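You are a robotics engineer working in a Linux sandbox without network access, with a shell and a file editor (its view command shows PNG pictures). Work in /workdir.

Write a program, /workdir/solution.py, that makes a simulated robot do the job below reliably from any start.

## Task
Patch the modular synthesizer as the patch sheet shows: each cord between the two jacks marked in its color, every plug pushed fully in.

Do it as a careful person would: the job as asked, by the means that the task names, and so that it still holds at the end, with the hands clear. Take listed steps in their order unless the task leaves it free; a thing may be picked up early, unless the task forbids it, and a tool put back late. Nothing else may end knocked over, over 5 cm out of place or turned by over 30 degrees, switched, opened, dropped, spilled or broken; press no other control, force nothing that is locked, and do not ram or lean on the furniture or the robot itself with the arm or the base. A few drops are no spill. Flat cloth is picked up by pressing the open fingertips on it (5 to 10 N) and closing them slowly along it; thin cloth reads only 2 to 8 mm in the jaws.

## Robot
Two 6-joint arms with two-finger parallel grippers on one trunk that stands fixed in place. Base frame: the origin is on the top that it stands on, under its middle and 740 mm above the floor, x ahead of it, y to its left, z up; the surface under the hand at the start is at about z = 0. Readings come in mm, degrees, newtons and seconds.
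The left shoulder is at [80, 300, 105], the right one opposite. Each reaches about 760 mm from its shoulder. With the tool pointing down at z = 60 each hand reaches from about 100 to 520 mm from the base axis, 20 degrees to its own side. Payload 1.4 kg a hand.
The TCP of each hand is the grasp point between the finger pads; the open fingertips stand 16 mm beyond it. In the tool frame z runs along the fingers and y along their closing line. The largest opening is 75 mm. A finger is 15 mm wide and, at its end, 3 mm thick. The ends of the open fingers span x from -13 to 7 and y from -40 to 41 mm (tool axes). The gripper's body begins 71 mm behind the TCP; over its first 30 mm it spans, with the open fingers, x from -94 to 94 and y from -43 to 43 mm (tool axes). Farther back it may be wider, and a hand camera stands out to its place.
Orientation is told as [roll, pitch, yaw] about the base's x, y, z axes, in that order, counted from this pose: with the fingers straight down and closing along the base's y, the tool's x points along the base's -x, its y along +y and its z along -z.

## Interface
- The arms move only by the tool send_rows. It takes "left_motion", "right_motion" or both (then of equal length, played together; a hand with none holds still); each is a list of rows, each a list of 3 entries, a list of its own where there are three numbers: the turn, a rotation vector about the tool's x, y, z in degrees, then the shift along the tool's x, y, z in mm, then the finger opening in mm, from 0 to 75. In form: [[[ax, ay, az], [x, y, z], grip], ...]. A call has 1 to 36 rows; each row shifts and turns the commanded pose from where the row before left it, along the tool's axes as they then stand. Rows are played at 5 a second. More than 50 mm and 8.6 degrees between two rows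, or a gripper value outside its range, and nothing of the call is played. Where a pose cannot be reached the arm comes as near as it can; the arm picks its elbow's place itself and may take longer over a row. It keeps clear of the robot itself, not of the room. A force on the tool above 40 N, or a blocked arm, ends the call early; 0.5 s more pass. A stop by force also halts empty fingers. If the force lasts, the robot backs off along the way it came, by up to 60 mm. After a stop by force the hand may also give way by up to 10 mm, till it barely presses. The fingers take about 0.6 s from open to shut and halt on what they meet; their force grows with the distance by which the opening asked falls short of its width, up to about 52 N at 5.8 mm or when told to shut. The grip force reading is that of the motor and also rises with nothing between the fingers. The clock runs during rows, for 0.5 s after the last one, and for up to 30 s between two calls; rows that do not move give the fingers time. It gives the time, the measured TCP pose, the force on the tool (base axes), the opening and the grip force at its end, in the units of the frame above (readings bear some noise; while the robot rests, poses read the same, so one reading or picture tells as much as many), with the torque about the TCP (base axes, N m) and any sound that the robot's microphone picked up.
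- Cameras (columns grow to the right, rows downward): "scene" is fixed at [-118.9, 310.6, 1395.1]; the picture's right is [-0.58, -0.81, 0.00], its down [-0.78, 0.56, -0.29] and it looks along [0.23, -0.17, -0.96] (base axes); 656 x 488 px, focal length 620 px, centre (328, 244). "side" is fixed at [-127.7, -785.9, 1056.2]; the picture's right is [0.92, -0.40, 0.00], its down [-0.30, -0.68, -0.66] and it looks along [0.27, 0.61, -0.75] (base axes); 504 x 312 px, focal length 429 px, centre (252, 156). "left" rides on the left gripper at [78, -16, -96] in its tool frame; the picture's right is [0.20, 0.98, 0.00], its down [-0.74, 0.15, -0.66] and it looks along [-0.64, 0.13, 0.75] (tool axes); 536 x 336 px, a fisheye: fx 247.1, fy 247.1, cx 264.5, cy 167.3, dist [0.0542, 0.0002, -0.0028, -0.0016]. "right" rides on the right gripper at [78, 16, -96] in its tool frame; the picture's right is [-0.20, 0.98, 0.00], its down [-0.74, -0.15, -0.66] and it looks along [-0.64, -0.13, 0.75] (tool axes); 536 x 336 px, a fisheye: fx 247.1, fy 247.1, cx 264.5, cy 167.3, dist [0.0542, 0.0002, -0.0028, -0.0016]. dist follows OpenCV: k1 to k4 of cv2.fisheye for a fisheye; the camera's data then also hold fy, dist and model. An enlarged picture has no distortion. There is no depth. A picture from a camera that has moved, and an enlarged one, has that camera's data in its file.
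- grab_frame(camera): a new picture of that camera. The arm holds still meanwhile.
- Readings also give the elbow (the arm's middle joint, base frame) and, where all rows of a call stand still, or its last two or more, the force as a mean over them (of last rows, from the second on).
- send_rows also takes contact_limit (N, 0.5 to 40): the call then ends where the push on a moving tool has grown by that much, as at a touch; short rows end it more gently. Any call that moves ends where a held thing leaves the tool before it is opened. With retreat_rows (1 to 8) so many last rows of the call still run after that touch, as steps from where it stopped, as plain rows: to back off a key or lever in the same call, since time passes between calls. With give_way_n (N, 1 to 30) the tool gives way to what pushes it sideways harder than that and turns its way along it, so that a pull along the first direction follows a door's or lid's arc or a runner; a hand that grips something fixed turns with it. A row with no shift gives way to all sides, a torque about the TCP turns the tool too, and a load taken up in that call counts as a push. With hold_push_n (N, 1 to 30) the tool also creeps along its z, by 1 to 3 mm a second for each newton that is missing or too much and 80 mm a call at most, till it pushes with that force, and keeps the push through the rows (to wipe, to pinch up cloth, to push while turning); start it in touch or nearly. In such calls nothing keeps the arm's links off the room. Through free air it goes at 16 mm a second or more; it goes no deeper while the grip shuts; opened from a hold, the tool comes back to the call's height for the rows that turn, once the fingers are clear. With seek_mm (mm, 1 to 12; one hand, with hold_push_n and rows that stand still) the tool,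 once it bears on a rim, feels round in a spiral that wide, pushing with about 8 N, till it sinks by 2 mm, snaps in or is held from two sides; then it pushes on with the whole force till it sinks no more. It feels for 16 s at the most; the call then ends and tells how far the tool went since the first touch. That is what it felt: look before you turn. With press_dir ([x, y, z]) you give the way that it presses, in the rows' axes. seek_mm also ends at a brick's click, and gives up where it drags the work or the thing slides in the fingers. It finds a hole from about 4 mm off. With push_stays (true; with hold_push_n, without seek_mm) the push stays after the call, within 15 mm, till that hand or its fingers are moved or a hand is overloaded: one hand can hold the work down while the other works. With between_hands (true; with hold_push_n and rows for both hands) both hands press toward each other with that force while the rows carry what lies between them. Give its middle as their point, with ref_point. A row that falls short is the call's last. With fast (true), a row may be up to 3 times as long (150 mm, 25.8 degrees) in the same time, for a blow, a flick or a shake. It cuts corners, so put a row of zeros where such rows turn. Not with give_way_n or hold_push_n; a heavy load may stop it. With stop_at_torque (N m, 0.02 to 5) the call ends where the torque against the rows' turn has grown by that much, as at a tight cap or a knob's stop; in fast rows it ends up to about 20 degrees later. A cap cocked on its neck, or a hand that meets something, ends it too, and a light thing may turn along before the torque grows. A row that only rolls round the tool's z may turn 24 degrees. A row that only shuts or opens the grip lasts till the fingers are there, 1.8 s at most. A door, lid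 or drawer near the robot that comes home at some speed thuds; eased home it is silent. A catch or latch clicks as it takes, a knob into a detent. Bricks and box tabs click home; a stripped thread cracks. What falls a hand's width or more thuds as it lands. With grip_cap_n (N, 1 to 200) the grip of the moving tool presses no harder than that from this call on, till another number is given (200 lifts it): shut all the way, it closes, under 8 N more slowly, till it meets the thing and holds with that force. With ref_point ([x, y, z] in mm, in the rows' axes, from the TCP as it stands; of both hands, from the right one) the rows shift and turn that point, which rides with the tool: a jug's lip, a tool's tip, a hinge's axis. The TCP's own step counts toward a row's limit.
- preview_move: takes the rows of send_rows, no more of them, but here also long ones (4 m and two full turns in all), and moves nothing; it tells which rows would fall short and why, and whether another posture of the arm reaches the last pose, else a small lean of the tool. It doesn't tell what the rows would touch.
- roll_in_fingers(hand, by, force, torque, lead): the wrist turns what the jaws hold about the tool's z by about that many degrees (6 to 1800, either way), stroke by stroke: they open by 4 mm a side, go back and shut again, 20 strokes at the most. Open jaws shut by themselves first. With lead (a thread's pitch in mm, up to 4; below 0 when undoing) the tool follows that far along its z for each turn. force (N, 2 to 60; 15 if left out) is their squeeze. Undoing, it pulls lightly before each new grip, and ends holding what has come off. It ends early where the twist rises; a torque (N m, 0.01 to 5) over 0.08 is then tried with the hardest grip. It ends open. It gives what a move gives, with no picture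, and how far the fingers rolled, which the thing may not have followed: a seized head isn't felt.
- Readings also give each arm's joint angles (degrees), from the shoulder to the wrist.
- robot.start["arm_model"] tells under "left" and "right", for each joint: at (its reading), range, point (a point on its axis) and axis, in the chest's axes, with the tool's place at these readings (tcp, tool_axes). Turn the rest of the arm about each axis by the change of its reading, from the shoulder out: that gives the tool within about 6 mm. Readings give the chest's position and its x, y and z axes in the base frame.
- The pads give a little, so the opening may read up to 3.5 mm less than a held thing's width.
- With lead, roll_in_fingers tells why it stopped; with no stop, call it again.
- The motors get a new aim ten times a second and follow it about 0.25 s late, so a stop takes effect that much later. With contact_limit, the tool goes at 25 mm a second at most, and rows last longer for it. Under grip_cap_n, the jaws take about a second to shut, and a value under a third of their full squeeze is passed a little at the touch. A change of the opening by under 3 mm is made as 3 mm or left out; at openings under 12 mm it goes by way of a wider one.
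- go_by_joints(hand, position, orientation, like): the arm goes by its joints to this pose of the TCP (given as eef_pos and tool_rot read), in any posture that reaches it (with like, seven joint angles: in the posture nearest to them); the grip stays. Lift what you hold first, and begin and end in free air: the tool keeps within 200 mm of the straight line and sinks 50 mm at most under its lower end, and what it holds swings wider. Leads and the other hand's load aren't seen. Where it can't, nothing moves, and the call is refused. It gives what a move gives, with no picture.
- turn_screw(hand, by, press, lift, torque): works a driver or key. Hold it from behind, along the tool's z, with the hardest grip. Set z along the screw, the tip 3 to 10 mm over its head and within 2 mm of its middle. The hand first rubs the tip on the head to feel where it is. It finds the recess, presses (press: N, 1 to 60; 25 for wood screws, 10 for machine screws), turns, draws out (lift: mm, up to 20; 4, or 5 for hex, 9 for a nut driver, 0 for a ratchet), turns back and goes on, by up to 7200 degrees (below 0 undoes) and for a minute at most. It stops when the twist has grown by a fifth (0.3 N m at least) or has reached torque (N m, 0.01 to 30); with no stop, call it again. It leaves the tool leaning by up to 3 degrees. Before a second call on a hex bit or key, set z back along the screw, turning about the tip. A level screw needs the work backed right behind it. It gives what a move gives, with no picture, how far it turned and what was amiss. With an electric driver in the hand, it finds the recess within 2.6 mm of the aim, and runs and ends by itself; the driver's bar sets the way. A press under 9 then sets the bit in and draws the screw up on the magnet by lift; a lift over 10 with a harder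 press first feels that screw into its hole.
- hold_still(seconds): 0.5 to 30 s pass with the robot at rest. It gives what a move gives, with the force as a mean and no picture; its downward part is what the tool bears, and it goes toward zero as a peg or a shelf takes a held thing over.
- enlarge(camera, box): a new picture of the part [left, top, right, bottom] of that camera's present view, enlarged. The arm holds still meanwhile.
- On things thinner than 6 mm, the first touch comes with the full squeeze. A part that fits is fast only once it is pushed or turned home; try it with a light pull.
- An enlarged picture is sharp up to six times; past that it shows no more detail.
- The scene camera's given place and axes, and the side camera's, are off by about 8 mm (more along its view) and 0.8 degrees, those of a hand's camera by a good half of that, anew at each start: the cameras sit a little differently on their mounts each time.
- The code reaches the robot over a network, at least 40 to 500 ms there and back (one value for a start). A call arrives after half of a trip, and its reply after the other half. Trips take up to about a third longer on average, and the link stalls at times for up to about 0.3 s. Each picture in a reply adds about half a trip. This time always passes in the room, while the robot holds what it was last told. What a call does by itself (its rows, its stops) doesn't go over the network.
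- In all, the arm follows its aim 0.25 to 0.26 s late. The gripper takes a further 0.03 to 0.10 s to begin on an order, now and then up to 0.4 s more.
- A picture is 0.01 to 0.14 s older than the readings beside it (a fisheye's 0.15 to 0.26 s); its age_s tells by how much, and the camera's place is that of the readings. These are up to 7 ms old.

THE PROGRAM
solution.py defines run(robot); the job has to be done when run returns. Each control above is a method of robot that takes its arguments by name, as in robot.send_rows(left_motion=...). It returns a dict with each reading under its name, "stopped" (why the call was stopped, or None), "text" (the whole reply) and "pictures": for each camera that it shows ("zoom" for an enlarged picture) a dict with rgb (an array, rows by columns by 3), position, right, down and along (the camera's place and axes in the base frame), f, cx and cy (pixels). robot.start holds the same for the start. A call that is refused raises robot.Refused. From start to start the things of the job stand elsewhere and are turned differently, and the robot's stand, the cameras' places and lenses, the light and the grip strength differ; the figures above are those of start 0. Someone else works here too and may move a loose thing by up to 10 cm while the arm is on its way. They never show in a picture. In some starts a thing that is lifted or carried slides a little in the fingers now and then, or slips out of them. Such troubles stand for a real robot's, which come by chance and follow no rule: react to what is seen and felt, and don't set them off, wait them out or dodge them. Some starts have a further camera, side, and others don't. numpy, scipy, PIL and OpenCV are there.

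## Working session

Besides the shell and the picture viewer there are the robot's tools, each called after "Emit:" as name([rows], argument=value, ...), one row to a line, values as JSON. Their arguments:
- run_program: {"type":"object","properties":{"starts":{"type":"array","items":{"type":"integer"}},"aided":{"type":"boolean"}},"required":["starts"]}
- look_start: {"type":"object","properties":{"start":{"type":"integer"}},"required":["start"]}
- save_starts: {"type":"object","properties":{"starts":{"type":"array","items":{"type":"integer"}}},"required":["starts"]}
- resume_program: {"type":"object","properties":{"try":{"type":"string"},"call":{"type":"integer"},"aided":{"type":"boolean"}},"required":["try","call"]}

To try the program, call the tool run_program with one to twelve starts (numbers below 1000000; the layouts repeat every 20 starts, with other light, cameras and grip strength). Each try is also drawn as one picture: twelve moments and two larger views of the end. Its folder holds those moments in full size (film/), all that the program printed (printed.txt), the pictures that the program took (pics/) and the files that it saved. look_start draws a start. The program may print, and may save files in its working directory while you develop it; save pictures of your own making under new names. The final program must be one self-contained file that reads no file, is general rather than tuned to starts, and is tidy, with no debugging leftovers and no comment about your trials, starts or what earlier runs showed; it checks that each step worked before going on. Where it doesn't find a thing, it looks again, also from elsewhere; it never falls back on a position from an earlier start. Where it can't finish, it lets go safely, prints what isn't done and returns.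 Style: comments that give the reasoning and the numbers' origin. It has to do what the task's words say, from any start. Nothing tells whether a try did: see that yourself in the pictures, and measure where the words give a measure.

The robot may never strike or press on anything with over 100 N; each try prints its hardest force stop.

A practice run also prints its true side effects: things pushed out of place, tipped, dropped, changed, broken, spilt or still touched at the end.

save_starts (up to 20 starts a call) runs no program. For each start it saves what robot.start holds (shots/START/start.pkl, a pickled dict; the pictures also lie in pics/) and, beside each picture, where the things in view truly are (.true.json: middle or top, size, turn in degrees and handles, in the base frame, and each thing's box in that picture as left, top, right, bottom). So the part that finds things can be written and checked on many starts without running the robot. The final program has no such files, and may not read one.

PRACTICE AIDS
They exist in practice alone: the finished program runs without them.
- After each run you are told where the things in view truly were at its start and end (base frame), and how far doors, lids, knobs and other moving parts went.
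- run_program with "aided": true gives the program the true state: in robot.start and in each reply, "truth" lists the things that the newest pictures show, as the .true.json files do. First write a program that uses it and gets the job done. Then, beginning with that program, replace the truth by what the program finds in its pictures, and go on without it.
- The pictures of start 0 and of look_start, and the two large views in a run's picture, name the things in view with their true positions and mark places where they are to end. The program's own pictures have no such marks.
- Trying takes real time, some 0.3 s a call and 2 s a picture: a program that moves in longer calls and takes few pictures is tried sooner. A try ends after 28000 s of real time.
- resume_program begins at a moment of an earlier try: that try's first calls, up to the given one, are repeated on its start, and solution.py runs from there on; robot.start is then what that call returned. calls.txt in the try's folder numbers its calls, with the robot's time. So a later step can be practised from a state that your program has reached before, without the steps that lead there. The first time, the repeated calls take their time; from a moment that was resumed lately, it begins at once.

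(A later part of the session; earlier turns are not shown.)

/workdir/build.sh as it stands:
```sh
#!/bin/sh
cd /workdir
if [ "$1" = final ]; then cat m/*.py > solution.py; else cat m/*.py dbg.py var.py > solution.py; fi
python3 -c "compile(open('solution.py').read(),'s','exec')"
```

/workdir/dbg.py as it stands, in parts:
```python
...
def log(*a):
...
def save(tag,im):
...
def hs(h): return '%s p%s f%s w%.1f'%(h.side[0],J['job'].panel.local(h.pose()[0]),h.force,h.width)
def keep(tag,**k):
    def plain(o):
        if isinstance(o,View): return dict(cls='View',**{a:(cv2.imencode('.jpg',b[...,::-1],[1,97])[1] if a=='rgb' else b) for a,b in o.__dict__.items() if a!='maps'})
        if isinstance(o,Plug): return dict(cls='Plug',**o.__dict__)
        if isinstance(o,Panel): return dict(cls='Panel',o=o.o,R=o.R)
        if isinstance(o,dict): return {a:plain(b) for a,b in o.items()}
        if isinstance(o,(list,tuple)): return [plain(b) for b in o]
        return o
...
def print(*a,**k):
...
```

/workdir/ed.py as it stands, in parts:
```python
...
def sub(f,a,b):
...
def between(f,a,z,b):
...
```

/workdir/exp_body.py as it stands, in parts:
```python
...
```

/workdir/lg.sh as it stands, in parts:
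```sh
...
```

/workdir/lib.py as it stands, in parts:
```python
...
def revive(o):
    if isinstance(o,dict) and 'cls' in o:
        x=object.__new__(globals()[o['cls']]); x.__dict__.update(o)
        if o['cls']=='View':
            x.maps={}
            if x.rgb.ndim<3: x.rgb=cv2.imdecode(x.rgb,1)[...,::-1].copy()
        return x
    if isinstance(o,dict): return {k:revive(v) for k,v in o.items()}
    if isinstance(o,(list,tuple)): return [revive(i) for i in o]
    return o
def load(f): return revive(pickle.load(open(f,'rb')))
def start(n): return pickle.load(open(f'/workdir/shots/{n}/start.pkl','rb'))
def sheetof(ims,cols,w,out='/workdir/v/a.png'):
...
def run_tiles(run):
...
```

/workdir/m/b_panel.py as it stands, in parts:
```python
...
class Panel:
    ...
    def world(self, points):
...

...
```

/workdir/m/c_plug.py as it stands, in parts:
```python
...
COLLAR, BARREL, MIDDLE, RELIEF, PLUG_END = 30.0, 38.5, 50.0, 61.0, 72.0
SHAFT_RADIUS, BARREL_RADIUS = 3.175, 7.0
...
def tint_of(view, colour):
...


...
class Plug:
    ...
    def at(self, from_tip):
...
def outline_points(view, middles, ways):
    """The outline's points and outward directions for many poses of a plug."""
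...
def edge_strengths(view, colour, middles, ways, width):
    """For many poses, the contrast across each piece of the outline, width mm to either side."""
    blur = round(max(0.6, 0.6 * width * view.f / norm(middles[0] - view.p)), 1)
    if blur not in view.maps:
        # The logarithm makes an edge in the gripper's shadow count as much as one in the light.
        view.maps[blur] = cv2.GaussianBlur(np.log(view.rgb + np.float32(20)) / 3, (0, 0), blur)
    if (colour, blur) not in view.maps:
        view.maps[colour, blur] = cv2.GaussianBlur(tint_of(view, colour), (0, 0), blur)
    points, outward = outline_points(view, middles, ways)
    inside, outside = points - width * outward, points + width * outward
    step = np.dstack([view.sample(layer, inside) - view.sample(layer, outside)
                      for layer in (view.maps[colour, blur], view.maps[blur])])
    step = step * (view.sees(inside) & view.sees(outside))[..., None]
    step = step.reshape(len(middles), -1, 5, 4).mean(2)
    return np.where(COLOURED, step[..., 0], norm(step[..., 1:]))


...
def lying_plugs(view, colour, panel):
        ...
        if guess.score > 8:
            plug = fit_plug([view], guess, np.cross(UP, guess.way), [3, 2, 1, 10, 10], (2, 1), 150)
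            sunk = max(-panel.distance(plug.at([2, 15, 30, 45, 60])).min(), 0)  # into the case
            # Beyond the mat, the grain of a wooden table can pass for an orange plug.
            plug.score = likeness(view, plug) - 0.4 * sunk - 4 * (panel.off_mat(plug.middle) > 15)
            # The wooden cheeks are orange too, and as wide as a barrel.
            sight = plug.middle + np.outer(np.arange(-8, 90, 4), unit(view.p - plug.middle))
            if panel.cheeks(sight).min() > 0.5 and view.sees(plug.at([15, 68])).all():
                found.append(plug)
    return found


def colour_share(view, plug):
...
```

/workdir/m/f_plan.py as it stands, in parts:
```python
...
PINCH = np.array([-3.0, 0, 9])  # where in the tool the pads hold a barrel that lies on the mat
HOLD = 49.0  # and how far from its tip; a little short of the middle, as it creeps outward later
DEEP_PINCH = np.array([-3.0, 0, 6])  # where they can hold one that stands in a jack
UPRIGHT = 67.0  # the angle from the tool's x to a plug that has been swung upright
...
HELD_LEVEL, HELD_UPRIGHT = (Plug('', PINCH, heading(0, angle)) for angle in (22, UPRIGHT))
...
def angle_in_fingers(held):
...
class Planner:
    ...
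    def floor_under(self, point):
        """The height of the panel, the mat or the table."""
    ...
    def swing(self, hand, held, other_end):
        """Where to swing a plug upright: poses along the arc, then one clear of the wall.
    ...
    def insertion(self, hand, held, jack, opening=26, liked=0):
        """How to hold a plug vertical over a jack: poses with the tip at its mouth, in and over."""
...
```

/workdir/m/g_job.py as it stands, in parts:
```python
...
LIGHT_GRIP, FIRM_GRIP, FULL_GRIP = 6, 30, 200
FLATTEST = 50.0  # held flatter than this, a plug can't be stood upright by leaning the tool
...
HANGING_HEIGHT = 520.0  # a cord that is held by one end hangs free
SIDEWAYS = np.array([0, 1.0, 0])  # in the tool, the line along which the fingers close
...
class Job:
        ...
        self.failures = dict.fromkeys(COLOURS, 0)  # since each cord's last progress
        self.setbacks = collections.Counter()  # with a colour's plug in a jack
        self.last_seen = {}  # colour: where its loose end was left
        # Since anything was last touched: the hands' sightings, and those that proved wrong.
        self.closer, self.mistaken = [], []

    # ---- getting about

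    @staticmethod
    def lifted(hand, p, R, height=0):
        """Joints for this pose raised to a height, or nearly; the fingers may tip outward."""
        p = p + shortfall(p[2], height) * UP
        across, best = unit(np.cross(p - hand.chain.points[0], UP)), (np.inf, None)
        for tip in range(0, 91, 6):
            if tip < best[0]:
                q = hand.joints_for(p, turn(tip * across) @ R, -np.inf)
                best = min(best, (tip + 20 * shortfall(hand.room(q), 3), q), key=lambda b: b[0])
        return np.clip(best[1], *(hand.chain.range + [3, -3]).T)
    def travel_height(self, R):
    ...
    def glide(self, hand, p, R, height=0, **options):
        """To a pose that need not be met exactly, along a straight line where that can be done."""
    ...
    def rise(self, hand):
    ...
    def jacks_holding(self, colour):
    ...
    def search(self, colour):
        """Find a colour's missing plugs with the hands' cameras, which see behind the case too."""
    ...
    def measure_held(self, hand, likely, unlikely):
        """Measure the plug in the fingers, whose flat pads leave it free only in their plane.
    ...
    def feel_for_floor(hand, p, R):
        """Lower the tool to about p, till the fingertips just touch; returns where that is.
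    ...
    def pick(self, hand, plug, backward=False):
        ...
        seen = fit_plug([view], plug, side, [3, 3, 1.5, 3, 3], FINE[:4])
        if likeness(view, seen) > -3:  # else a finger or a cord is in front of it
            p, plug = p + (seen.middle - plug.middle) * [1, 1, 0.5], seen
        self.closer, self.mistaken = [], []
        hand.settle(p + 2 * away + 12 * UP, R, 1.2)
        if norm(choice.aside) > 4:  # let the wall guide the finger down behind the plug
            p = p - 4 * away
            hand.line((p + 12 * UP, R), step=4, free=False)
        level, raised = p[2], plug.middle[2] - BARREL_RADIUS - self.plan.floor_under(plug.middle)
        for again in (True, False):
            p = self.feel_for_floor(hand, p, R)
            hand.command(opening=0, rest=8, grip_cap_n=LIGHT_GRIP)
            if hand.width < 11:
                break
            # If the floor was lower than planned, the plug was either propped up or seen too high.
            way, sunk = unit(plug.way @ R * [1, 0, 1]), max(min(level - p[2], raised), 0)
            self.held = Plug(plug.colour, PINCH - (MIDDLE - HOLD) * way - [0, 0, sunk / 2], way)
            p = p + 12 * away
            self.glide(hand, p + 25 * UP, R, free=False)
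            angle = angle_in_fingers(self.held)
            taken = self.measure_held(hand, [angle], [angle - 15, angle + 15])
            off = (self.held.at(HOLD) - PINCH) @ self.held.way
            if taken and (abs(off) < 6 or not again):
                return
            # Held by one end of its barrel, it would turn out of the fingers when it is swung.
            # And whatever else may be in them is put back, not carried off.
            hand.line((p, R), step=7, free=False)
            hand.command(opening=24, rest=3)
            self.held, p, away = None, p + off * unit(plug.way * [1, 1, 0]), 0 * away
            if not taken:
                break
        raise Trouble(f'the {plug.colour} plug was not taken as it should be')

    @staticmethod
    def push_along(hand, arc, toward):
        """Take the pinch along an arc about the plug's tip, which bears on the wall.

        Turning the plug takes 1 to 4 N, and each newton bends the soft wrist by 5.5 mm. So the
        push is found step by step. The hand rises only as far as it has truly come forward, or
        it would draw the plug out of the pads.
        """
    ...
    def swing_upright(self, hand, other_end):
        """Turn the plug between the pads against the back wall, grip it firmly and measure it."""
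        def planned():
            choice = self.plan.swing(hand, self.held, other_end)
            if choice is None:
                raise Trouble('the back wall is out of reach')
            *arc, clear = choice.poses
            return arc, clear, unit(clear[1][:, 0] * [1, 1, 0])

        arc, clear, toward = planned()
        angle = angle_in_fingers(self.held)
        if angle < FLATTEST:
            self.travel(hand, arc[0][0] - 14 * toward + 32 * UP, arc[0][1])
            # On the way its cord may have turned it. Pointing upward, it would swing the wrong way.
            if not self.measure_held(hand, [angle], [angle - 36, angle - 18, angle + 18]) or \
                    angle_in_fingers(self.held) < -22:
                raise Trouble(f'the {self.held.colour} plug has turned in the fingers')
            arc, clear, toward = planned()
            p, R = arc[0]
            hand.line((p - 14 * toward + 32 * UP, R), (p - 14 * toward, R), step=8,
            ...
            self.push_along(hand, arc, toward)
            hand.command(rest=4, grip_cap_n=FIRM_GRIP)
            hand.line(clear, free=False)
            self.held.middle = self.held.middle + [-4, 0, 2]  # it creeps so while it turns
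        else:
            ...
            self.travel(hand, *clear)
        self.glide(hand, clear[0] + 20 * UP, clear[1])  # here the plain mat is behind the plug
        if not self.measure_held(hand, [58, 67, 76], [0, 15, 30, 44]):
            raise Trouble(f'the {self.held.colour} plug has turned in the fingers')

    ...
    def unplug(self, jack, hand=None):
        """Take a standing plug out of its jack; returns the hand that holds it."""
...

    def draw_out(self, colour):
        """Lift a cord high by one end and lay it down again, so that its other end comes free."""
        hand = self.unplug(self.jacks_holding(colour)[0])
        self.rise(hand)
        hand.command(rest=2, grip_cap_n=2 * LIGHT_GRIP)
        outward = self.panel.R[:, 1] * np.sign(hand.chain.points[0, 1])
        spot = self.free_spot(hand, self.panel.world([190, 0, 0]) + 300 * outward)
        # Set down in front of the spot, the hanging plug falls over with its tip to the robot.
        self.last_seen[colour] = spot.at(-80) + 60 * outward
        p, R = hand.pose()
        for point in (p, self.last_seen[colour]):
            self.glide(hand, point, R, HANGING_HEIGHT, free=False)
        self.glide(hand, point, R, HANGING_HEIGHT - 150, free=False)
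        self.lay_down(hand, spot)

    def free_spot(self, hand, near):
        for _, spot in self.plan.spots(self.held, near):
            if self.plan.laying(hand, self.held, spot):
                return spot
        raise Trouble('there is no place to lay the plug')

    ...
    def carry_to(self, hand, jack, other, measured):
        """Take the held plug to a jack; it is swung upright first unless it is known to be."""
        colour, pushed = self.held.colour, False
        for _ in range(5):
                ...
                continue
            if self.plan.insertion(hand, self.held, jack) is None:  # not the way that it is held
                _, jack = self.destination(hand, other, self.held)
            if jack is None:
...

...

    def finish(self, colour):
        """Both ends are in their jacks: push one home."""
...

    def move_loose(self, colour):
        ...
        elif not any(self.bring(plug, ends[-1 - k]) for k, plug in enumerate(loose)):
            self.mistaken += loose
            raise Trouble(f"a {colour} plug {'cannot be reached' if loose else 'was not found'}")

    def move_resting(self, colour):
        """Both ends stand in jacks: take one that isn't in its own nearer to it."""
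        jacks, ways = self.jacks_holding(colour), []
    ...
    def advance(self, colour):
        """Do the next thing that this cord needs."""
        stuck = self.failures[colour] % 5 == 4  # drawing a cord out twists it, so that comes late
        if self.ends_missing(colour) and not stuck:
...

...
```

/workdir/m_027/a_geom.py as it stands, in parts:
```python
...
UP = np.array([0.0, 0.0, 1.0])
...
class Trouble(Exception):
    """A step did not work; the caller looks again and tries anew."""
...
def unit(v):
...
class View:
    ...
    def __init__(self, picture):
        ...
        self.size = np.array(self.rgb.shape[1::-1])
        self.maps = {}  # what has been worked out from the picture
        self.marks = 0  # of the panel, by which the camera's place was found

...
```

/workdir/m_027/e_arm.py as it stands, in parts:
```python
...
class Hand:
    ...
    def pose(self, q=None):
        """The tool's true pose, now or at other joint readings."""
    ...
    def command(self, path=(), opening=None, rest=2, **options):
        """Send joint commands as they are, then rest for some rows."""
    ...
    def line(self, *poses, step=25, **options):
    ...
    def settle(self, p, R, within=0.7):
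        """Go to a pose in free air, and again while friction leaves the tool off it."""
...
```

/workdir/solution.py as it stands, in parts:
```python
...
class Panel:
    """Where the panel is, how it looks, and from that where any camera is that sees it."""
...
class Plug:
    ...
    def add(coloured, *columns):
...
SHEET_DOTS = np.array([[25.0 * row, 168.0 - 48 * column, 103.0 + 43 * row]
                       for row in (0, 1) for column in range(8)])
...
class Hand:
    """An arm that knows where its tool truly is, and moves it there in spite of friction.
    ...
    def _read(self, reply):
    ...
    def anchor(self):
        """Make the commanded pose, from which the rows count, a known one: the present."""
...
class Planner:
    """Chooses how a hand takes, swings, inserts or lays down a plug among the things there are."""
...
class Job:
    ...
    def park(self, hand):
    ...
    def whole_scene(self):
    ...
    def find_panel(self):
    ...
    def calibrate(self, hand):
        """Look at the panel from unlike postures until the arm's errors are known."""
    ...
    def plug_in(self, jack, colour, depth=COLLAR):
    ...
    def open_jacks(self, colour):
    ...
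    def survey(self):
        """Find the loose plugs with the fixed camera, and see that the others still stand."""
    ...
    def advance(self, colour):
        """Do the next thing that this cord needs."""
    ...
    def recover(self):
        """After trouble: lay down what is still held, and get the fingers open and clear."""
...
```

```bash
cd /workdir; python3 sw3.py 026 027 028 > sw.txt; cat > sw4.py <<'E'
import re,numpy as np
rows=[]
for l in open('sw.txt'):
    a=l.split('|'); m=re.search(r'\[ *(-?\d+) +(-?\d+)\] a(-?\d+)',a[1])
    if not m: continue
    x,z,an=map(float,m.groups()); f=[float(s.split('>')[0]) for s in a[2].split()]; pos=[int(s.split('>')[1]) for s in a[2].split()]
    m2=re.search(r'\[ *(-?\d+) +(-?\d+)\] a(-?\d+) w([\d.]+)',a[3]); drop='DROP' in a[3] or (m2 and float(m2.group(4))<5)
    rx,rz=x-11*np.cos(np.radians(an)),z-11*np.sin(np.radians(an)); edge=-6-(16-rz)*11/12
    rows.append((l[:3],x,z,an,rx-edge,rz,max(f),bool(drop),[float(v) for v in m2.groups()[:3]] if m2 else [np.nan]*3,pos[-1]))
R=[r for r in rows if r[0] not in('703','605') or True]
print(len(R))
for r in R:
    if r[7]: print('DROP',r[0],'x%.0f z%.0f a%.0f marg %.1f rz %.1f F%.1f last %d'%(*r[1:7],r[9]))
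for lo,hi in((-20,-2),(-2,0),(0,2),(2,4),(4,6),(6,9),(9,30)):
    S=[r for r in R if lo<=r[4]<hi]; G=[r for r in S if not r[7] and r[8][2]>40]
    if G: print('marg',lo,hi,len(S),'drops',sum(r[7] for r in S),'Fmax %.1f'%np.mean([r[6] for r in S]),'a %.0f+-%.0f'%(np.mean([r[8][2] for r in G]),np.std([r[8][2] for r in G])),'end',np.mean([r[8][:2] for r in G],0).round(1),'a0 %.0f'%np.mean([r[3] for r in S]),'over80',sum(r[8][2]>=79 for r in G))
for lo,hi in((-9,2),(2,4),(4,6),(6,8),(8,10),(10,12),(12,30)):
    S=[r for r in R if lo<=r[2]<hi]; G=[r for r in S if not r[7] and r[8][2]>40]
    if G: print('z',lo,hi,len(S),'drops',sum(r[7] for r in S),'Fmax %.1f'%np.mean([r[6] for r in S]),'a %.0f+-%.0f'%(np.mean([r[8][2] for r in G]),np.std([r[8][2] for r in G])),'end',np.mean([r[8][:2] for r in G],0).round(1),'over80',sum(r[8][2]>=79 for r in G))
for lo,hi in((-20,-8),(-8,-6),(-6,-4),(-4,-2),(-2,0),(0,9)):
    S=[r for r in R if lo<=r[1]<hi]; G=[r for r in S if not r[7] and r[8][2]>40]
    if G: print('x',lo,hi,len(S),'drops',sum(r[7] for r in S),'Fmax %.1f'%np.mean([r[6] for r in S]),'a %.0f+-%.0f'%(np.mean([r[8][2] for r in G]),np.std([r[8][2] for r in G])),'end',np.mean([r[8][:2] for r in G],0).round(1),'over80',sum(r[8][2]>=79 for r in G))
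E
python3 sw4.py
```

```text
289
DROP 500 x-9 z8 a27 marg -0.9 rz 3.0 F4.0 last 12
DROP 500 x-6 z10 a22 marg -0.9 rz 5.9 F3.5 last -1
DROP 500 x-5 z13 a-11 marg -9.0 rz 15.1 F3.3 last -2
DROP 500 x-7 z10 a2 marg -6.1 rz 9.6 F2.8 last 9
DROP 500 x-8 z9 a17 marg -3.2 rz 5.8 F3.3 last 6
DROP 500 x-8 z17 a20 marg -9.8 rz 13.2 F2.9 last 0
DROP 500 x-2 z11 a-21 marg -5.3 rz 14.9 F4.7 last 23
DROP 500 x-7 z8 a32 marg 2.3 rz 2.2 F4.2 last -11
DROP 507 x-6 z10 a-14 marg -7.6 rz 12.7 F4.3 last 15
DROP 510 x-10 z13 a32 marg -5.2 rz 7.2 F2.6 last 1
DROP 510 x-7 z9 a19 marg -1.7 rz 5.4 F3.0 last 6
DROP 600 x-7 z7 a11 marg -1.6 rz 4.9 F2.6 last 3
DROP 600 x-5 z11 a32 marg 1.6 rz 5.2 F1.6 last 7
DROP 600 x-6 z11 a27 marg -0.6 rz 6.0 F1.5 last 1
DROP 607 x-7 z13 a12 marg -6.9 rz 10.7 F3.1 last -1
DROP 607 x-6 z11 a-9 marg -7.9 rz 12.7 F4.4 last 9
DROP 607 x0 z8 a22 marg 6.9 rz 3.9 F3.5 last -3
DROP 607 x-5 z4 a23 marg 5.8 rz -0.3 F3.5 last 17
DROP 607 x-5 z8 a26 marg 2.9 rz 3.2 F4.8 last -8
DROP 607 x-8 z12 a-11 marg -11.1 rz 14.1 F5.5 last -13
DROP 607 x-4 z10 a17 marg -0.1 rz 6.8 F4.5 last 0
DROP 607 x-7 z15 a-10 marg -12.7 rz 16.9 F3.3 last 19
DROP 607 x-9 z14 a-12 marg -14.0 rz 16.3 F3.6 last 9
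DROP 703 x-2 z3 a12 marg 7.3 rz 0.7 F2.4 last 8
DROP 703 x-9 z11 a9 marg -7.7 rz 9.3 F4.1 last -20
DROP 703 x-7 z5 a24 marg 3.1 rz 0.5 F2.9 last 8
DROP 703 x-16 z5 a24 marg -5.9 rz 0.5 F4.0 last 5
DROP 703 x-5 z10 a10 marg -2.6 rz 8.1 F4.5 last 5
DROP 706 x-4 z10 a9 marg -1.8 rz 8.3 F4.5 last 13
DROP 708 x-4 z14 a15 marg -4.2 rz 11.2 F1.6 last 0
DROP 708 x-6 z13 a27 marg -2.5 rz 8.0 F1.5 last 8
DROP 712 x-4 z3 a11 marg 5.0 rz 0.9 F3.2 last 10
marg -20 -2 88 drops 17 Fmax 3.1 a 62+-5 end [-9.5 15.7] a0 7 over80 0
marg -2 0 54 drops 7 Fmax 2.7 a 63+-5 end [-9.3 13.8] a0 18 over80 0
marg 0 2 56 drops 1 Fmax 2.5 a 65+-4 end [-9.  13.4] a0 22 over80 0
marg 2 4 49 drops 3 Fmax 2.6 a 68+-5 end [-7.5 10.8] a0 21 over80 2
marg 4 6 19 drops 2 Fmax 2.7 a 64+-4 end [-7.1 10.1] a0 20 over80 0
marg 6 9 17 drops 2 Fmax 2.9 a 65+-5 end [-6.5  8.6] a0 22 over80 0
marg 9 30 6 drops 0 Fmax 4.0 a 76+-10 end [-6.2  7.7] a0 26 over80 3
z -9 2 6 drops 0 Fmax 3.5 a 82+-5 end [-5.2  6.8] over80 3
z 2 4 7 drops 2 Fmax 3.2 a 62+-4 end [-7.6  6.2] over80 0
z 4 6 20 drops 3 Fmax 3.5 a 65+-7 end [-7.5  8.3] over80 1
z 6 8 38 drops 1 Fmax 2.9 a 66+-5 end [-8.4 10.4] over80 1
z 8 10 81 drops 6 Fmax 2.6 a 65+-4 end [-8.4 12.6] over80 0
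z 10 12 86 drops 11 Fmax 2.8 a 64+-4 end [-9.  14.4] over80 0
z 12 30 51 drops 9 Fmax 2.9 a 62+-5 end [-9.5 17. ] over80 0
x -20 -8 13 drops 5 Fmax 3.3 a 57+-7 end [-12.9  14.3] over80 0
x -8 -6 51 drops 10 Fmax 2.7 a 64+-5 end [-10.8  14.1] over80 0
x -6 -4 110 drops 10 Fmax 2.7 a 64+-4 end [-9.4 13.7] over80 1
x -4 -2 81 drops 4 Fmax 2.9 a 66+-5 end [-7.5 12.1] over80 2
x -2 0 27 drops 2 Fmax 2.9 a 65+-8 end [-5.4 12.4] over80 1
x 0 9 7 drops 1 Fmax 3.7 a 69+-6 end [-4.7 10. ] over80 1
```

```bash
cd /workdir; cp -r m m_028; cat > e1.py <<'E'
from ed import *
sub('a_geom',"""        self.maps = {}  # what has been worked out from the picture
""","""        self.maps, self.blurred = {}, {}  # what has been worked out from the picture
""")
between('c_plug',"    if blur not in view.maps:","    points, outward = outline_points(view, middles, ways)","""    if blur not in view.blurred:
        # The logarithm makes an edge in the gripper's shadow count as much as one in the light.
        view.blurred[blur] = cv2.GaussianBlur(np.log(view.rgb + np.float32(20)) / 3, (0, 0), blur)
    if (colour, blur) not in view.blurred:
        view.blurred[colour, blur] = cv2.GaussianBlur(tint_of(view, colour), (0, 0), blur)
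""")
sub('c_plug',"for layer in (view.maps[colour, blur], view.maps[blur])])","for layer in (view.blurred[colour, blur], view.blurred[blur])])")
sub('c_plug',"""                found.append(plug)
    return found
""","""                found.append(plug)
    view.blurred.clear()  # the view is kept, and these take much memory
    return found
""")
sub('dbg.py',"if a!='maps'}","if a not in('maps','blurred')}")
sub('lib.py',"x.maps={}","x.maps={}; x.blurred={}")
sub('f_plan',"""HOLD = 49.0  # and how far from its tip; a little short of the middle, as it creeps outward later
""","""# And how far from its tip. A swung plug turns about the rearmost point that the pads bear on. That
# has to be the barrel's end, well inside them; on their slanted rear edge it would be squeezed out.
HOLD = 53.0
""")
between('g_job',"        level, raised = p[2], plug.middle[2]","    @staticmethod\n    def push_along","""        level, raised = p[2], plug.middle[2] - BARREL_RADIUS - self.plan.floor_under(plug.middle)
        p = self.feel_for_floor(hand, p, R)
        for again in (True, False):
            hand.command(opening=0, rest=8, grip_cap_n=LIGHT_GRIP)
            if hand.width < 11:
                break
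            # If the floor was lower than planned, the plug was either propped up or seen too high.
            way, sunk = unit(plug.way @ R * [1, 0, 1]), max(min(level - p[2], raised), 0)
            self.held = Plug(plug.colour, PINCH - (MIDDLE - HOLD) * way - [0, 0, sunk / 2], way)
            p = p + 12 * away
            self.glide(hand, p + 25 * UP, R, free=False)
            angle = angle_in_fingers(self.held)
            taken = self.measure_held(hand, [angle], [angle - 15, angle + 15])
            off = self.held.at(HOLD) - PINCH
            forth, deep = off @ self.held.way, np.cross(self.held.way, off) @ SIDEWAYS
            if taken and (-3.5 < forth < 5 and deep < 5.5 or not again):
                return
            # Held off its place, or so deep that it turns by jerks, it would be lost in the swing.
            # And whatever else may be in the fingers is put back, not carried off.
            hand.line((p, R), step=7, free=False)
            hand.command(opening=24, rest=3)
            self.held, p, away = None, p + forth * unit(plug.way * [1, 1, 0]), 0 * away
            if not taken:
                break
            if deep < 5.5:
                p = self.feel_for_floor(hand, p, R)
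            else:
                p = p + (deep - 3) * UP
                hand.settle(p, R, 1.0)
        raise Trouble(f'the {plug.colour} plug was not taken as it should be')

""")
between('g_job',"        def planned():","        if angle < FLATTEST:","""        def planned(held):
            choice = self.plan.swing(hand, held, other_end)
            if choice is None:
                raise Trouble('the back wall is out of reach')
            *arc, clear = choice.poses
            return arc, clear, unit(clear[1][:, 0] * [1, 1, 0])

        angle = angle_in_fingers(self.held)
        arc, clear, toward = planned(self.held if angle < FLATTEST else HELD_LEVEL)
""")
sub('g_job',"            arc, clear, toward = planned()\n","            arc, clear, toward = planned(self.held)\n")
sub('g_job',"[58, 67, 76], [0, 15, 30, 44]","[58, 67, 76], [0, 15, 30, 44, 88]")
between('g_job',"    def draw_out(self, colour):","    def free_spot(","")
sub('g_job',"""            if self.plan.insertion(hand, self.held, jack) is None:  # not the way that it is held
                _, jack""","""            if jack is None or self.plan.insertion(hand, self.held, jack) is None:
                _, jack""")
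sub('g_job',"""        \"\"\"Take the held plug to a jack; it is swung upright first unless it is known to be.\"\"\"
""","""        \"\"\"Take the held plug to a jack, or to the best one if none is named or that is out of reach.

        It is swung upright first unless it is known to be.
        \"\"\"
""".replace("or to the best one if none is named or that is out of reach.","else to the best one that it reaches the way it is held."))
sub('g_job',"""    def finish(self, colour):""","""    def draw_out(self, colour):
        \"\"\"Lift a cord high by its standing end, so that the other end comes free and untwists.

        That end is set down far out on the mat. From there the cord is paid out toward the case,
        since it would coil if it were let straight down.
        \"\"\"
        hand = self.unplug(self.jacks_holding(colour)[0])
        self.rise(hand)
        # If the cord is caught, the plug slips out. It is held harder if that has been of no use.
        hand.command(rest=2, grip_cap_n=min(2 * (LIGHT_GRIP + self.failures[colour]), FIRM_GRIP))
        (p, R), side = hand.pose(), np.sign(hand.chain.points[0, 1])
        far, near = self.panel.world([[-20, 410 * side, -45], [100, 240 * side, -45]])
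        self.last_seen[colour] = far
        for point, lower in ((p, 0), (far, 0), (far, 150)):  # by then the hanging tip touches
            self.glide(hand, point, R, HANGING_HEIGHT - lower, free=False, rest=6)
        self.glide(hand, near, R, self.travel_height(R), free=False)
        self.carry_to(hand, None, Plug(colour, far, unit(far - near)), False)

    def finish(self, colour):""")
sub('g_job',"""            self.mistaken += loose
            raise Trouble(f"a {colour} plug {'cannot be reached' if loose else 'was not found'}")
""","""            self.mistaken += loose
            if not self.jacks_holding(colour) or not self.failures[colour]:
                raise Trouble(f"a {colour} plug {'is out of reach' if loose else 'was not found'}")
            self.draw_out(colour)
""")
sub('g_job',"stuck = self.failures[colour] % 5 == 4  # drawing a cord out twists it, so that comes late","stuck = self.failures[colour] % 4 == 3")
E
python3 e1.py; python3 - <<'E'
import numpy as np
a=np.radians(31); way=np.array([np.cos(a),0,np.sin(a)]); off=np.array([.9,0,-8.5]); print(np.cross(way,off)@[0,1,0])
E
grep -n "def free_spot" -B3 -A8 m/g_job.py; grep -n "free_spot" m/*.py; awk 'length>100{print FILENAME": "FNR}' m/*.py
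F='s/close [0-9]* [^|]*/close/g; s/|LAG \[[^|]*//g; s/\(|close[ 0-9]*\)\{3,\}/|closeN/g'; sh lg.sh 028_start712 700 1300 | sed "$F" | cut -c1-320
```

```text
7.749456323387004
664-        hand.line((p, R), step=5, free=False)
665-        self.let_go(hand, 30)
666-
667:    def free_spot(self, hand, near):
668-        for _, spot in self.plan.spots(self.held, near):
669-            if self.plan.laying(hand, self.held, spot):
670-                return spot
671-        raise Trouble('there is no place to lay the plug')
672-
673-    # ---- deciding
674-
675-    def must_pass(self, jack, other):
m/g_job.py:667:    def free_spot(self, hand, near):
m/g_job.py:861:                    self.lay_down(hand, self.free_spot(hand, ends[0]))
|floor 2.2 z26.6 e0.9 [-3 -0.2]|held 31 [-7 10] a19 s0.31 a27|held 32 [-7 9] a21|held 33 [-12 14] a62 T[]/5|enter 12|back 1.0 34|t4.4|t9.3|e 10.8|e 19.1|az 181|Pn3 29.5 snap F18,18,2|b0|SEATED 12
825  36 8/8 g[9 345 -45] az182 z8 g[9 305 -45] az182 z8|pick l|floor 1.5 z24.9 e0.5 [-1.3 -1.3]|held 39 [-5 7] a25|held 40 [-5 8] a25 s0.30 a25|held 41 [-8 12] a67 T[]/1|enter 2|b0|t2.8|t9.6|e 17.7|az 180
957  43 7/7 g[78 259 -45] az140 z8|pick l|floor 4.8 z23.1 e0.6 [-1.6 0.2]|held 46 [-4 4] a12|held 47 [-4 3] a11|!! in row 4 (left hand): the held thing left the tool
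1059  49 7/7 g[185 -81 -45] az109 z9|pick r|floor -0.1 z26.2 e1.1 [-0.3 -0.1]|held 52 [-4 9] a23 s0.31 a30|held 53 [-4 10] a21 s0.31 a23|held 54 [-10 14] a58 s0.30 a21 T[]/9|enter 15|back -1.5 55|t2.8|t10.3|e 12.0|e 18.8|az 181|Pn7 31.9 snap F20,24,27,27,25,21,5|b0|SEATED 15
1232  57 6/6|reach 2|back 12.25 58|took l [-3 7] az 180|enter 4|back 1.5 59|t1.7|t10.4|e 17.1|az 180
```

```bash
cd /workdir; cat > exp2.py <<'E'

def run(robot):
    now=robot.start; start=pickle.load(open('/workdir/shots/712/start.pkl','rb'))
    class Px:
        def __getattr__(s,n): return getattr(robot,n)
    px=Px(); px.start=start
    a=Hand.anchor; Hand.anchor=lambda s:None
    s=Job(px); Hand.anchor=a
    for h in s.hands: h._read(now); h.way[:]=0; h.opening=26.; h.anchor()
    h=s.hands[0]; h.command(opening=26,rest=4); p,R=h.pose(); s.glide(h,p+120*UP,R,free=False); s.park(h)
    try:
        s.panel=s.find_panel(); s.plan=Planner(s.panel,s.hands,s.panel.world(SHEET_DOTS+[350,0,-61]))
        for h in s.hands: s.calibrate(h)
        s.patch={'red':[0,10],'yellow':[1,12],'green':[4,15],'blue':[2,14],'purple':[3,6],'orange':[5,11]}
        for j,c in((0,'red'),(10,'red'),(1,'yellow'),(12,'yellow')): s.plan.standing[j]=s.plug_in(j,c); s.seated.add(j)
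        s.plan.standing[2]=s.plug_in(2,'green',18)
        g=Job.glide
        def gl(s,h,p,R,height=0,**k):
            g(s,h,p,R,height,**k)
            if s.held is not None and k.get('free') is False and height>150 and J.get('film'): log('   at',hs(h),save('do',s.whole_scene().rgb))
        Job.glide=gl
        for k in range(3):
            try:
                s.recover(); s.survey(); s.failures['green']=1
                if k==0: J['film']=1; s.draw_out('green'); J['film']=0
                elif s.open_jacks('green'): s.advance('green')
            except Trouble as t: print(t)
        s.survey()
    except Exception: log('CRASH',traceback.format_exc().replace('\n',' // ')[-500:])
E
cat m/*.py dbg.py exp2.py > solution.py; python3 -c "compile(open('solution.py').read(),'s','exec')"
```

```text
(no output)
```

Emit:
resume_program(try="028_start712", call=520)

```text
start 712: the program ran to its end; ended at 1049 s after 16 calls; force stops 0; side effects: none; picture: runs/036_start712/film.png
truly, at the start (base frame, mm): red patch cord middle [367.0, -253.0, 12.0]; red patch plug middle [239.0, -229.0, 16.0], turned -92.0 degrees; red patch plug middle [238.0, -269.0, 16.0], turned -92.0 degrees; yellow patch cord middle [382.0, 317.0, 12.0]; yellow patch plug middle [255.0, 341.0, 16.0], turned -92.0 degrees; yellow patch plug middle [253.0, 301.0, 16.0], turned -92.0 degrees; blue patch cord middle [386.0, 477.0, 12.0]; blue patch plug middle [259.0, 501.0, 16.0], turned -92.0 degrees; blue patch plug middle [258.0, 461.0, 16.0], turned -92.0 degrees; green patch cord middle [384.0, 397.0, 12.0]; green patch plug middle [257.0, 421.0, 16.0], turned -92.0 degrees; green patch plug middle [256.0, 381.0, 16.0], turned -92.0 degrees; orange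 patch cord middle [364.0, -333.0, 12.0]; orange patch plug middle [237.0, -309.0, 16.0], turned -92.0 degrees; orange patch plug middle [236.0, -349.0, 16.0], turned -92.0 degrees; purple patch cord middle [369.0, -173.0, 12.0]
truly, at the end (base frame, mm): red patch cord middle [328.0, 206.0, 96.0]; red patch plug middle [256.0, 230.0, 67.0], turned -71.0 degrees; red patch plug middle [300.0, 141.0, 67.0], turned -37.0 degrees; yellow patch cord middle [262.0, 73.0, 97.0]; yellow patch plug middle [297.0, 52.0, 67.0], turned -132.0 degrees; yellow patch plug middle [255.0, 185.0, 67.0], turned -81.0 degrees; blue patch cord middle [387.0, 477.0, 12.0]; blue patch plug middle [259.0, 501.0, 16.0], turned -92.0 degrees; blue patch plug middle [258.0, 460.0, 16.0], turned -91.0 degrees; green patch cord middle [341.0, 21.0, 92.0]; green patch plug middle [428.0, -10.0, 16.0], turned 13.0 degrees; green patch plug middle [254.0, 141.0, 80.0], turned -107.0 degrees; orange patch cord middle [364.0, -333.0, 12.0]; orange patch plug middle [237.0, -309.0, 16.0], turned -91.0 degrees; orange patch plug middle [236.0, -349.0, 16.0], turned -92.0 degrees; purple patch cord middle [369.0, -173.0, 12.0]
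```

```bash
cd /workdir; cat runs/036_start712/log.txt | cut -c1-600; cat runs/036_start712/printed.txt | tail -5
```

```text
1045 CRASH Traceback (most recent call last): //   File "solution.py", line 2361, in run //     s.panel=s.find_panel(); s.plan=Planner(s.panel,s.hands,s.panel.world(SHEET_DOTS+[350,0,-61])) //             ~~~~~~~~~~~~^^ //   File "solution.py", line 1394, in find_panel //     raise Trouble('the synthesizer was not found') // <run_path>.Trouble: the synthesizer was not found // 
```

```bash
cd /workdir; python3 - <<'E'
from lib import *
pan,_=run_tiles('028_start712'); pickle.dump(pan.__dict__,open('pan712.pkl','wb')); print(pan.o)
s=open('exp2.py').read().replace("s.panel=s.find_panel();","s.panel=Panel.__new__(Panel); s.panel.__dict__.update(pickle.load(open('/workdir/pan712.pkl','rb')));")
open('exp2.py','w').write(s)
E
cat m/*.py dbg.py exp2.py > solution.py
```

```text
[246.5  80.8  61. ]
```

Emit:
resume_program(try="028_start712", call=520)

```text
start 712: the program ran to its end; ended at 1477 s after 255 calls; force stops 0; side effects: none; picture: runs/037_start712/film.png
truly, at the start (base frame, mm): red patch cord middle [367.0, -253.0, 12.0]; red patch plug middle [239.0, -229.0, 16.0], turned -92.0 degrees; red patch plug middle [238.0, -269.0, 16.0], turned -92.0 degrees; yellow patch cord middle [382.0, 317.0, 12.0]; yellow patch plug middle [255.0, 341.0, 16.0], turned -92.0 degrees; yellow patch plug middle [253.0, 301.0, 16.0], turned -92.0 degrees; blue patch cord middle [386.0, 477.0, 12.0]; blue patch plug middle [259.0, 501.0, 16.0], turned -92.0 degrees; blue patch plug middle [258.0, 461.0, 16.0], turned -92.0 degrees; green patch cord middle [384.0, 397.0, 12.0]; green patch plug middle [257.0,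 421.0, 16.0], turned -92.0 degrees; green patch plug middle [256.0, 381.0, 16.0], turned -92.0 degrees; orange patch cord middle [364.0, -333.0, 12.0]; orange patch plug middle [237.0, -309.0, 16.0], turned -92.0 degrees; orange patch plug middle [236.0, -349.0, 16.0], turned -92.0 degrees; purple patch cord middle [369.0, -173.0, 12.0]
truly, at the end (base frame, mm): red patch cord middle [327.0, 207.0, 95.0]; red patch plug middle [256.0, 230.0, 67.0], turned -72.0 degrees; red patch plug middle [300.0, 141.0, 67.0], turned -36.0 degrees; yellow patch cord middle [261.0, 72.0, 96.0]; yellow patch plug middle [297.0, 53.0, 67.0], turned -133.0 degrees; yellow patch plug middle [255.0, 186.0, 67.0], turned -83.0 degrees; blue patch cord middle [389.0, 470.0, 12.0]; blue patch plug middle [259.0, 501.0, 16.0], turned -91.0 degrees; blue patch plug middle [262.0, 441.0, 16.0], turned -98.0 degrees; green patch cord middle [247.0, -46.0, 95.0]; green patch plug middle [294.0, -79.0, 67.0], turned -164.0 degrees; green patch plug middle [252.0, 54.0, 67.0], turned -109.0 degrees; orange patch cord middle [364.0, -333.0, 12.0]; orange patch plug middle [237.0, -309.0, 16.0], turned -91.0 degrees; orange patch plug middle [236.0, -349.0, 16.0], turned -92.0 degrees; purple patch cord middle [369.0, -173.0, 12.0]
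```

```bash
cd /workdir; F='s/close [0-9]* [^|]*/close/g; s/|LAG \[[^|]*//g; s/\(|close[ 0-9]*\)\{3,\}/|closeN/g'; sh lg.sh 037_start712 | sed "$F" | cut -c1-900; python3 - <<'E'
from lib import *
fs=sorted(glob.glob('/workdir/runs/037_start712/d*_do.jpg')); ims=[cv2.imread(f)[...,::-1][0:400,0:560] for f in fs]
sv=sorted(glob.glob('/workdir/runs/037_start712/d*_survey.jpg')); ims+=[cv2.imread(f)[...,::-1] for f in sv[:2]]
print(len(ims)); sheetof(ims[:9],3,520)
E
```

```text
|cal [6, 6] [246.5 80.8 61 ]
1128  1 7/7 g[185 -94 -45] az107 z9|DRAW OUT green|reach 2|back 12.5 2|took l [-1 6] az 180|at l p[-0.8 64 142.4] f[-1 0.2 -1.9] 3|at l p[-1.2 65 459.7] f[1.1 1.6 -1.2] 4|at l p[-22.4 406.5 462.9] f[0.9 -0.7 0.6] 5|at l p[-18.3 411.4 306.4] f[-0.3 0.1 0.4] 6|at l p[103.2 237.8 141.3] f[-0.1 1 1.3] 7|held 8 [0 6] a66 T[]/0|enter 2|at l p[147.5 166.8 138 ] f[-2.5 0.6 -2.4] 9|b0|t1.6|t9.9|e 16.8|az 180
1236  11 7/7 g[81 280 -45] az167 z8|pick l|floor 4.4 z25.3 e0.8 [-1.5 0.7]|held 14 [-2 10] a19|held 15 [-2 10] a17|held 16 [-7 16] a61 T[]/5|enter 15|b0|t2.3|t13.3|e 20.0|az 180|Pn4 30.5 snap F21,23,21,3|b0|SEATED 15
1378  19 6/6|reach 2|back 12.0 20|took l [-2 6] az 180|enter 4|b0|t1.8|t8.5|e 12.0|e 18.8|az 180|Pn4 30.0 snap F16,21,20,3|b0|SEATED 4
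1475  23 6/6 o[10 -424 -45] az177 z9 o[9 -384 -45] az177 z8
8
```

View /workdir/v/a.png

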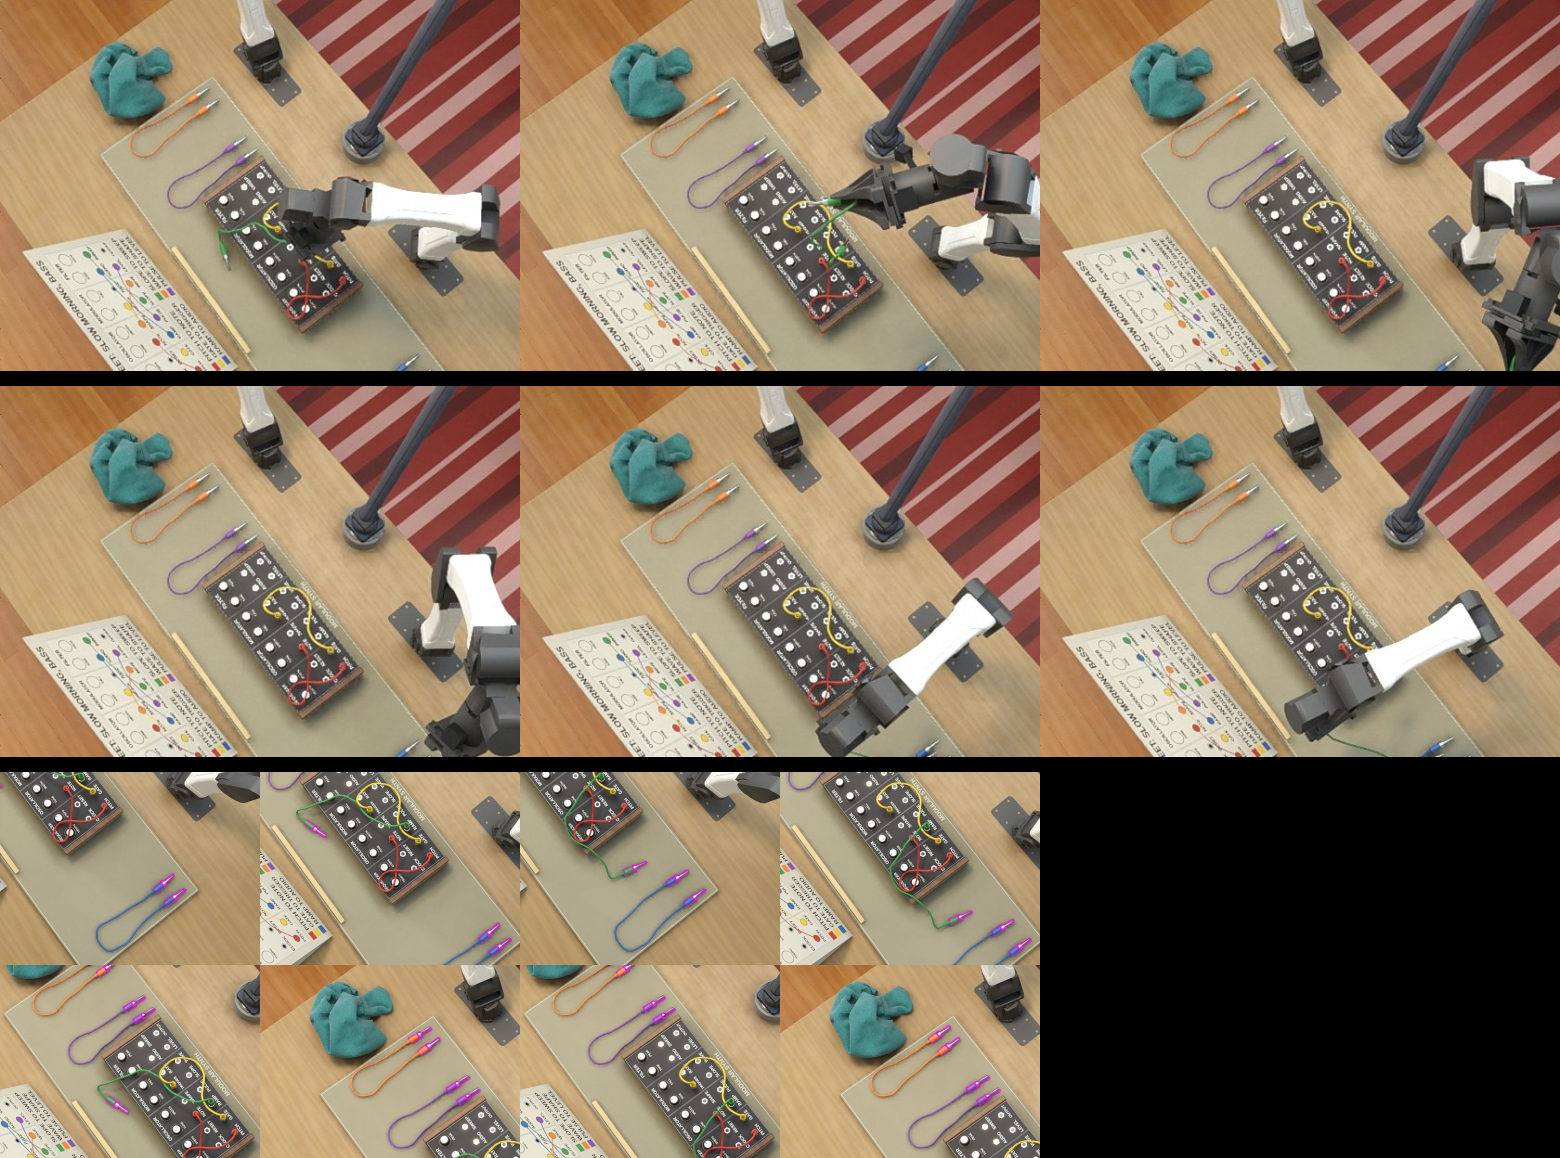

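```bash
cd /workdir; ./build.sh; cp solution.py solution_038.py; cat var.py; free -m
```

```text
def VARIANT(s): pass
               total        used        free      shared  buff/cache   available
Mem:            3984         391        3378          13         475        3593
Swap:              0           0           0
```

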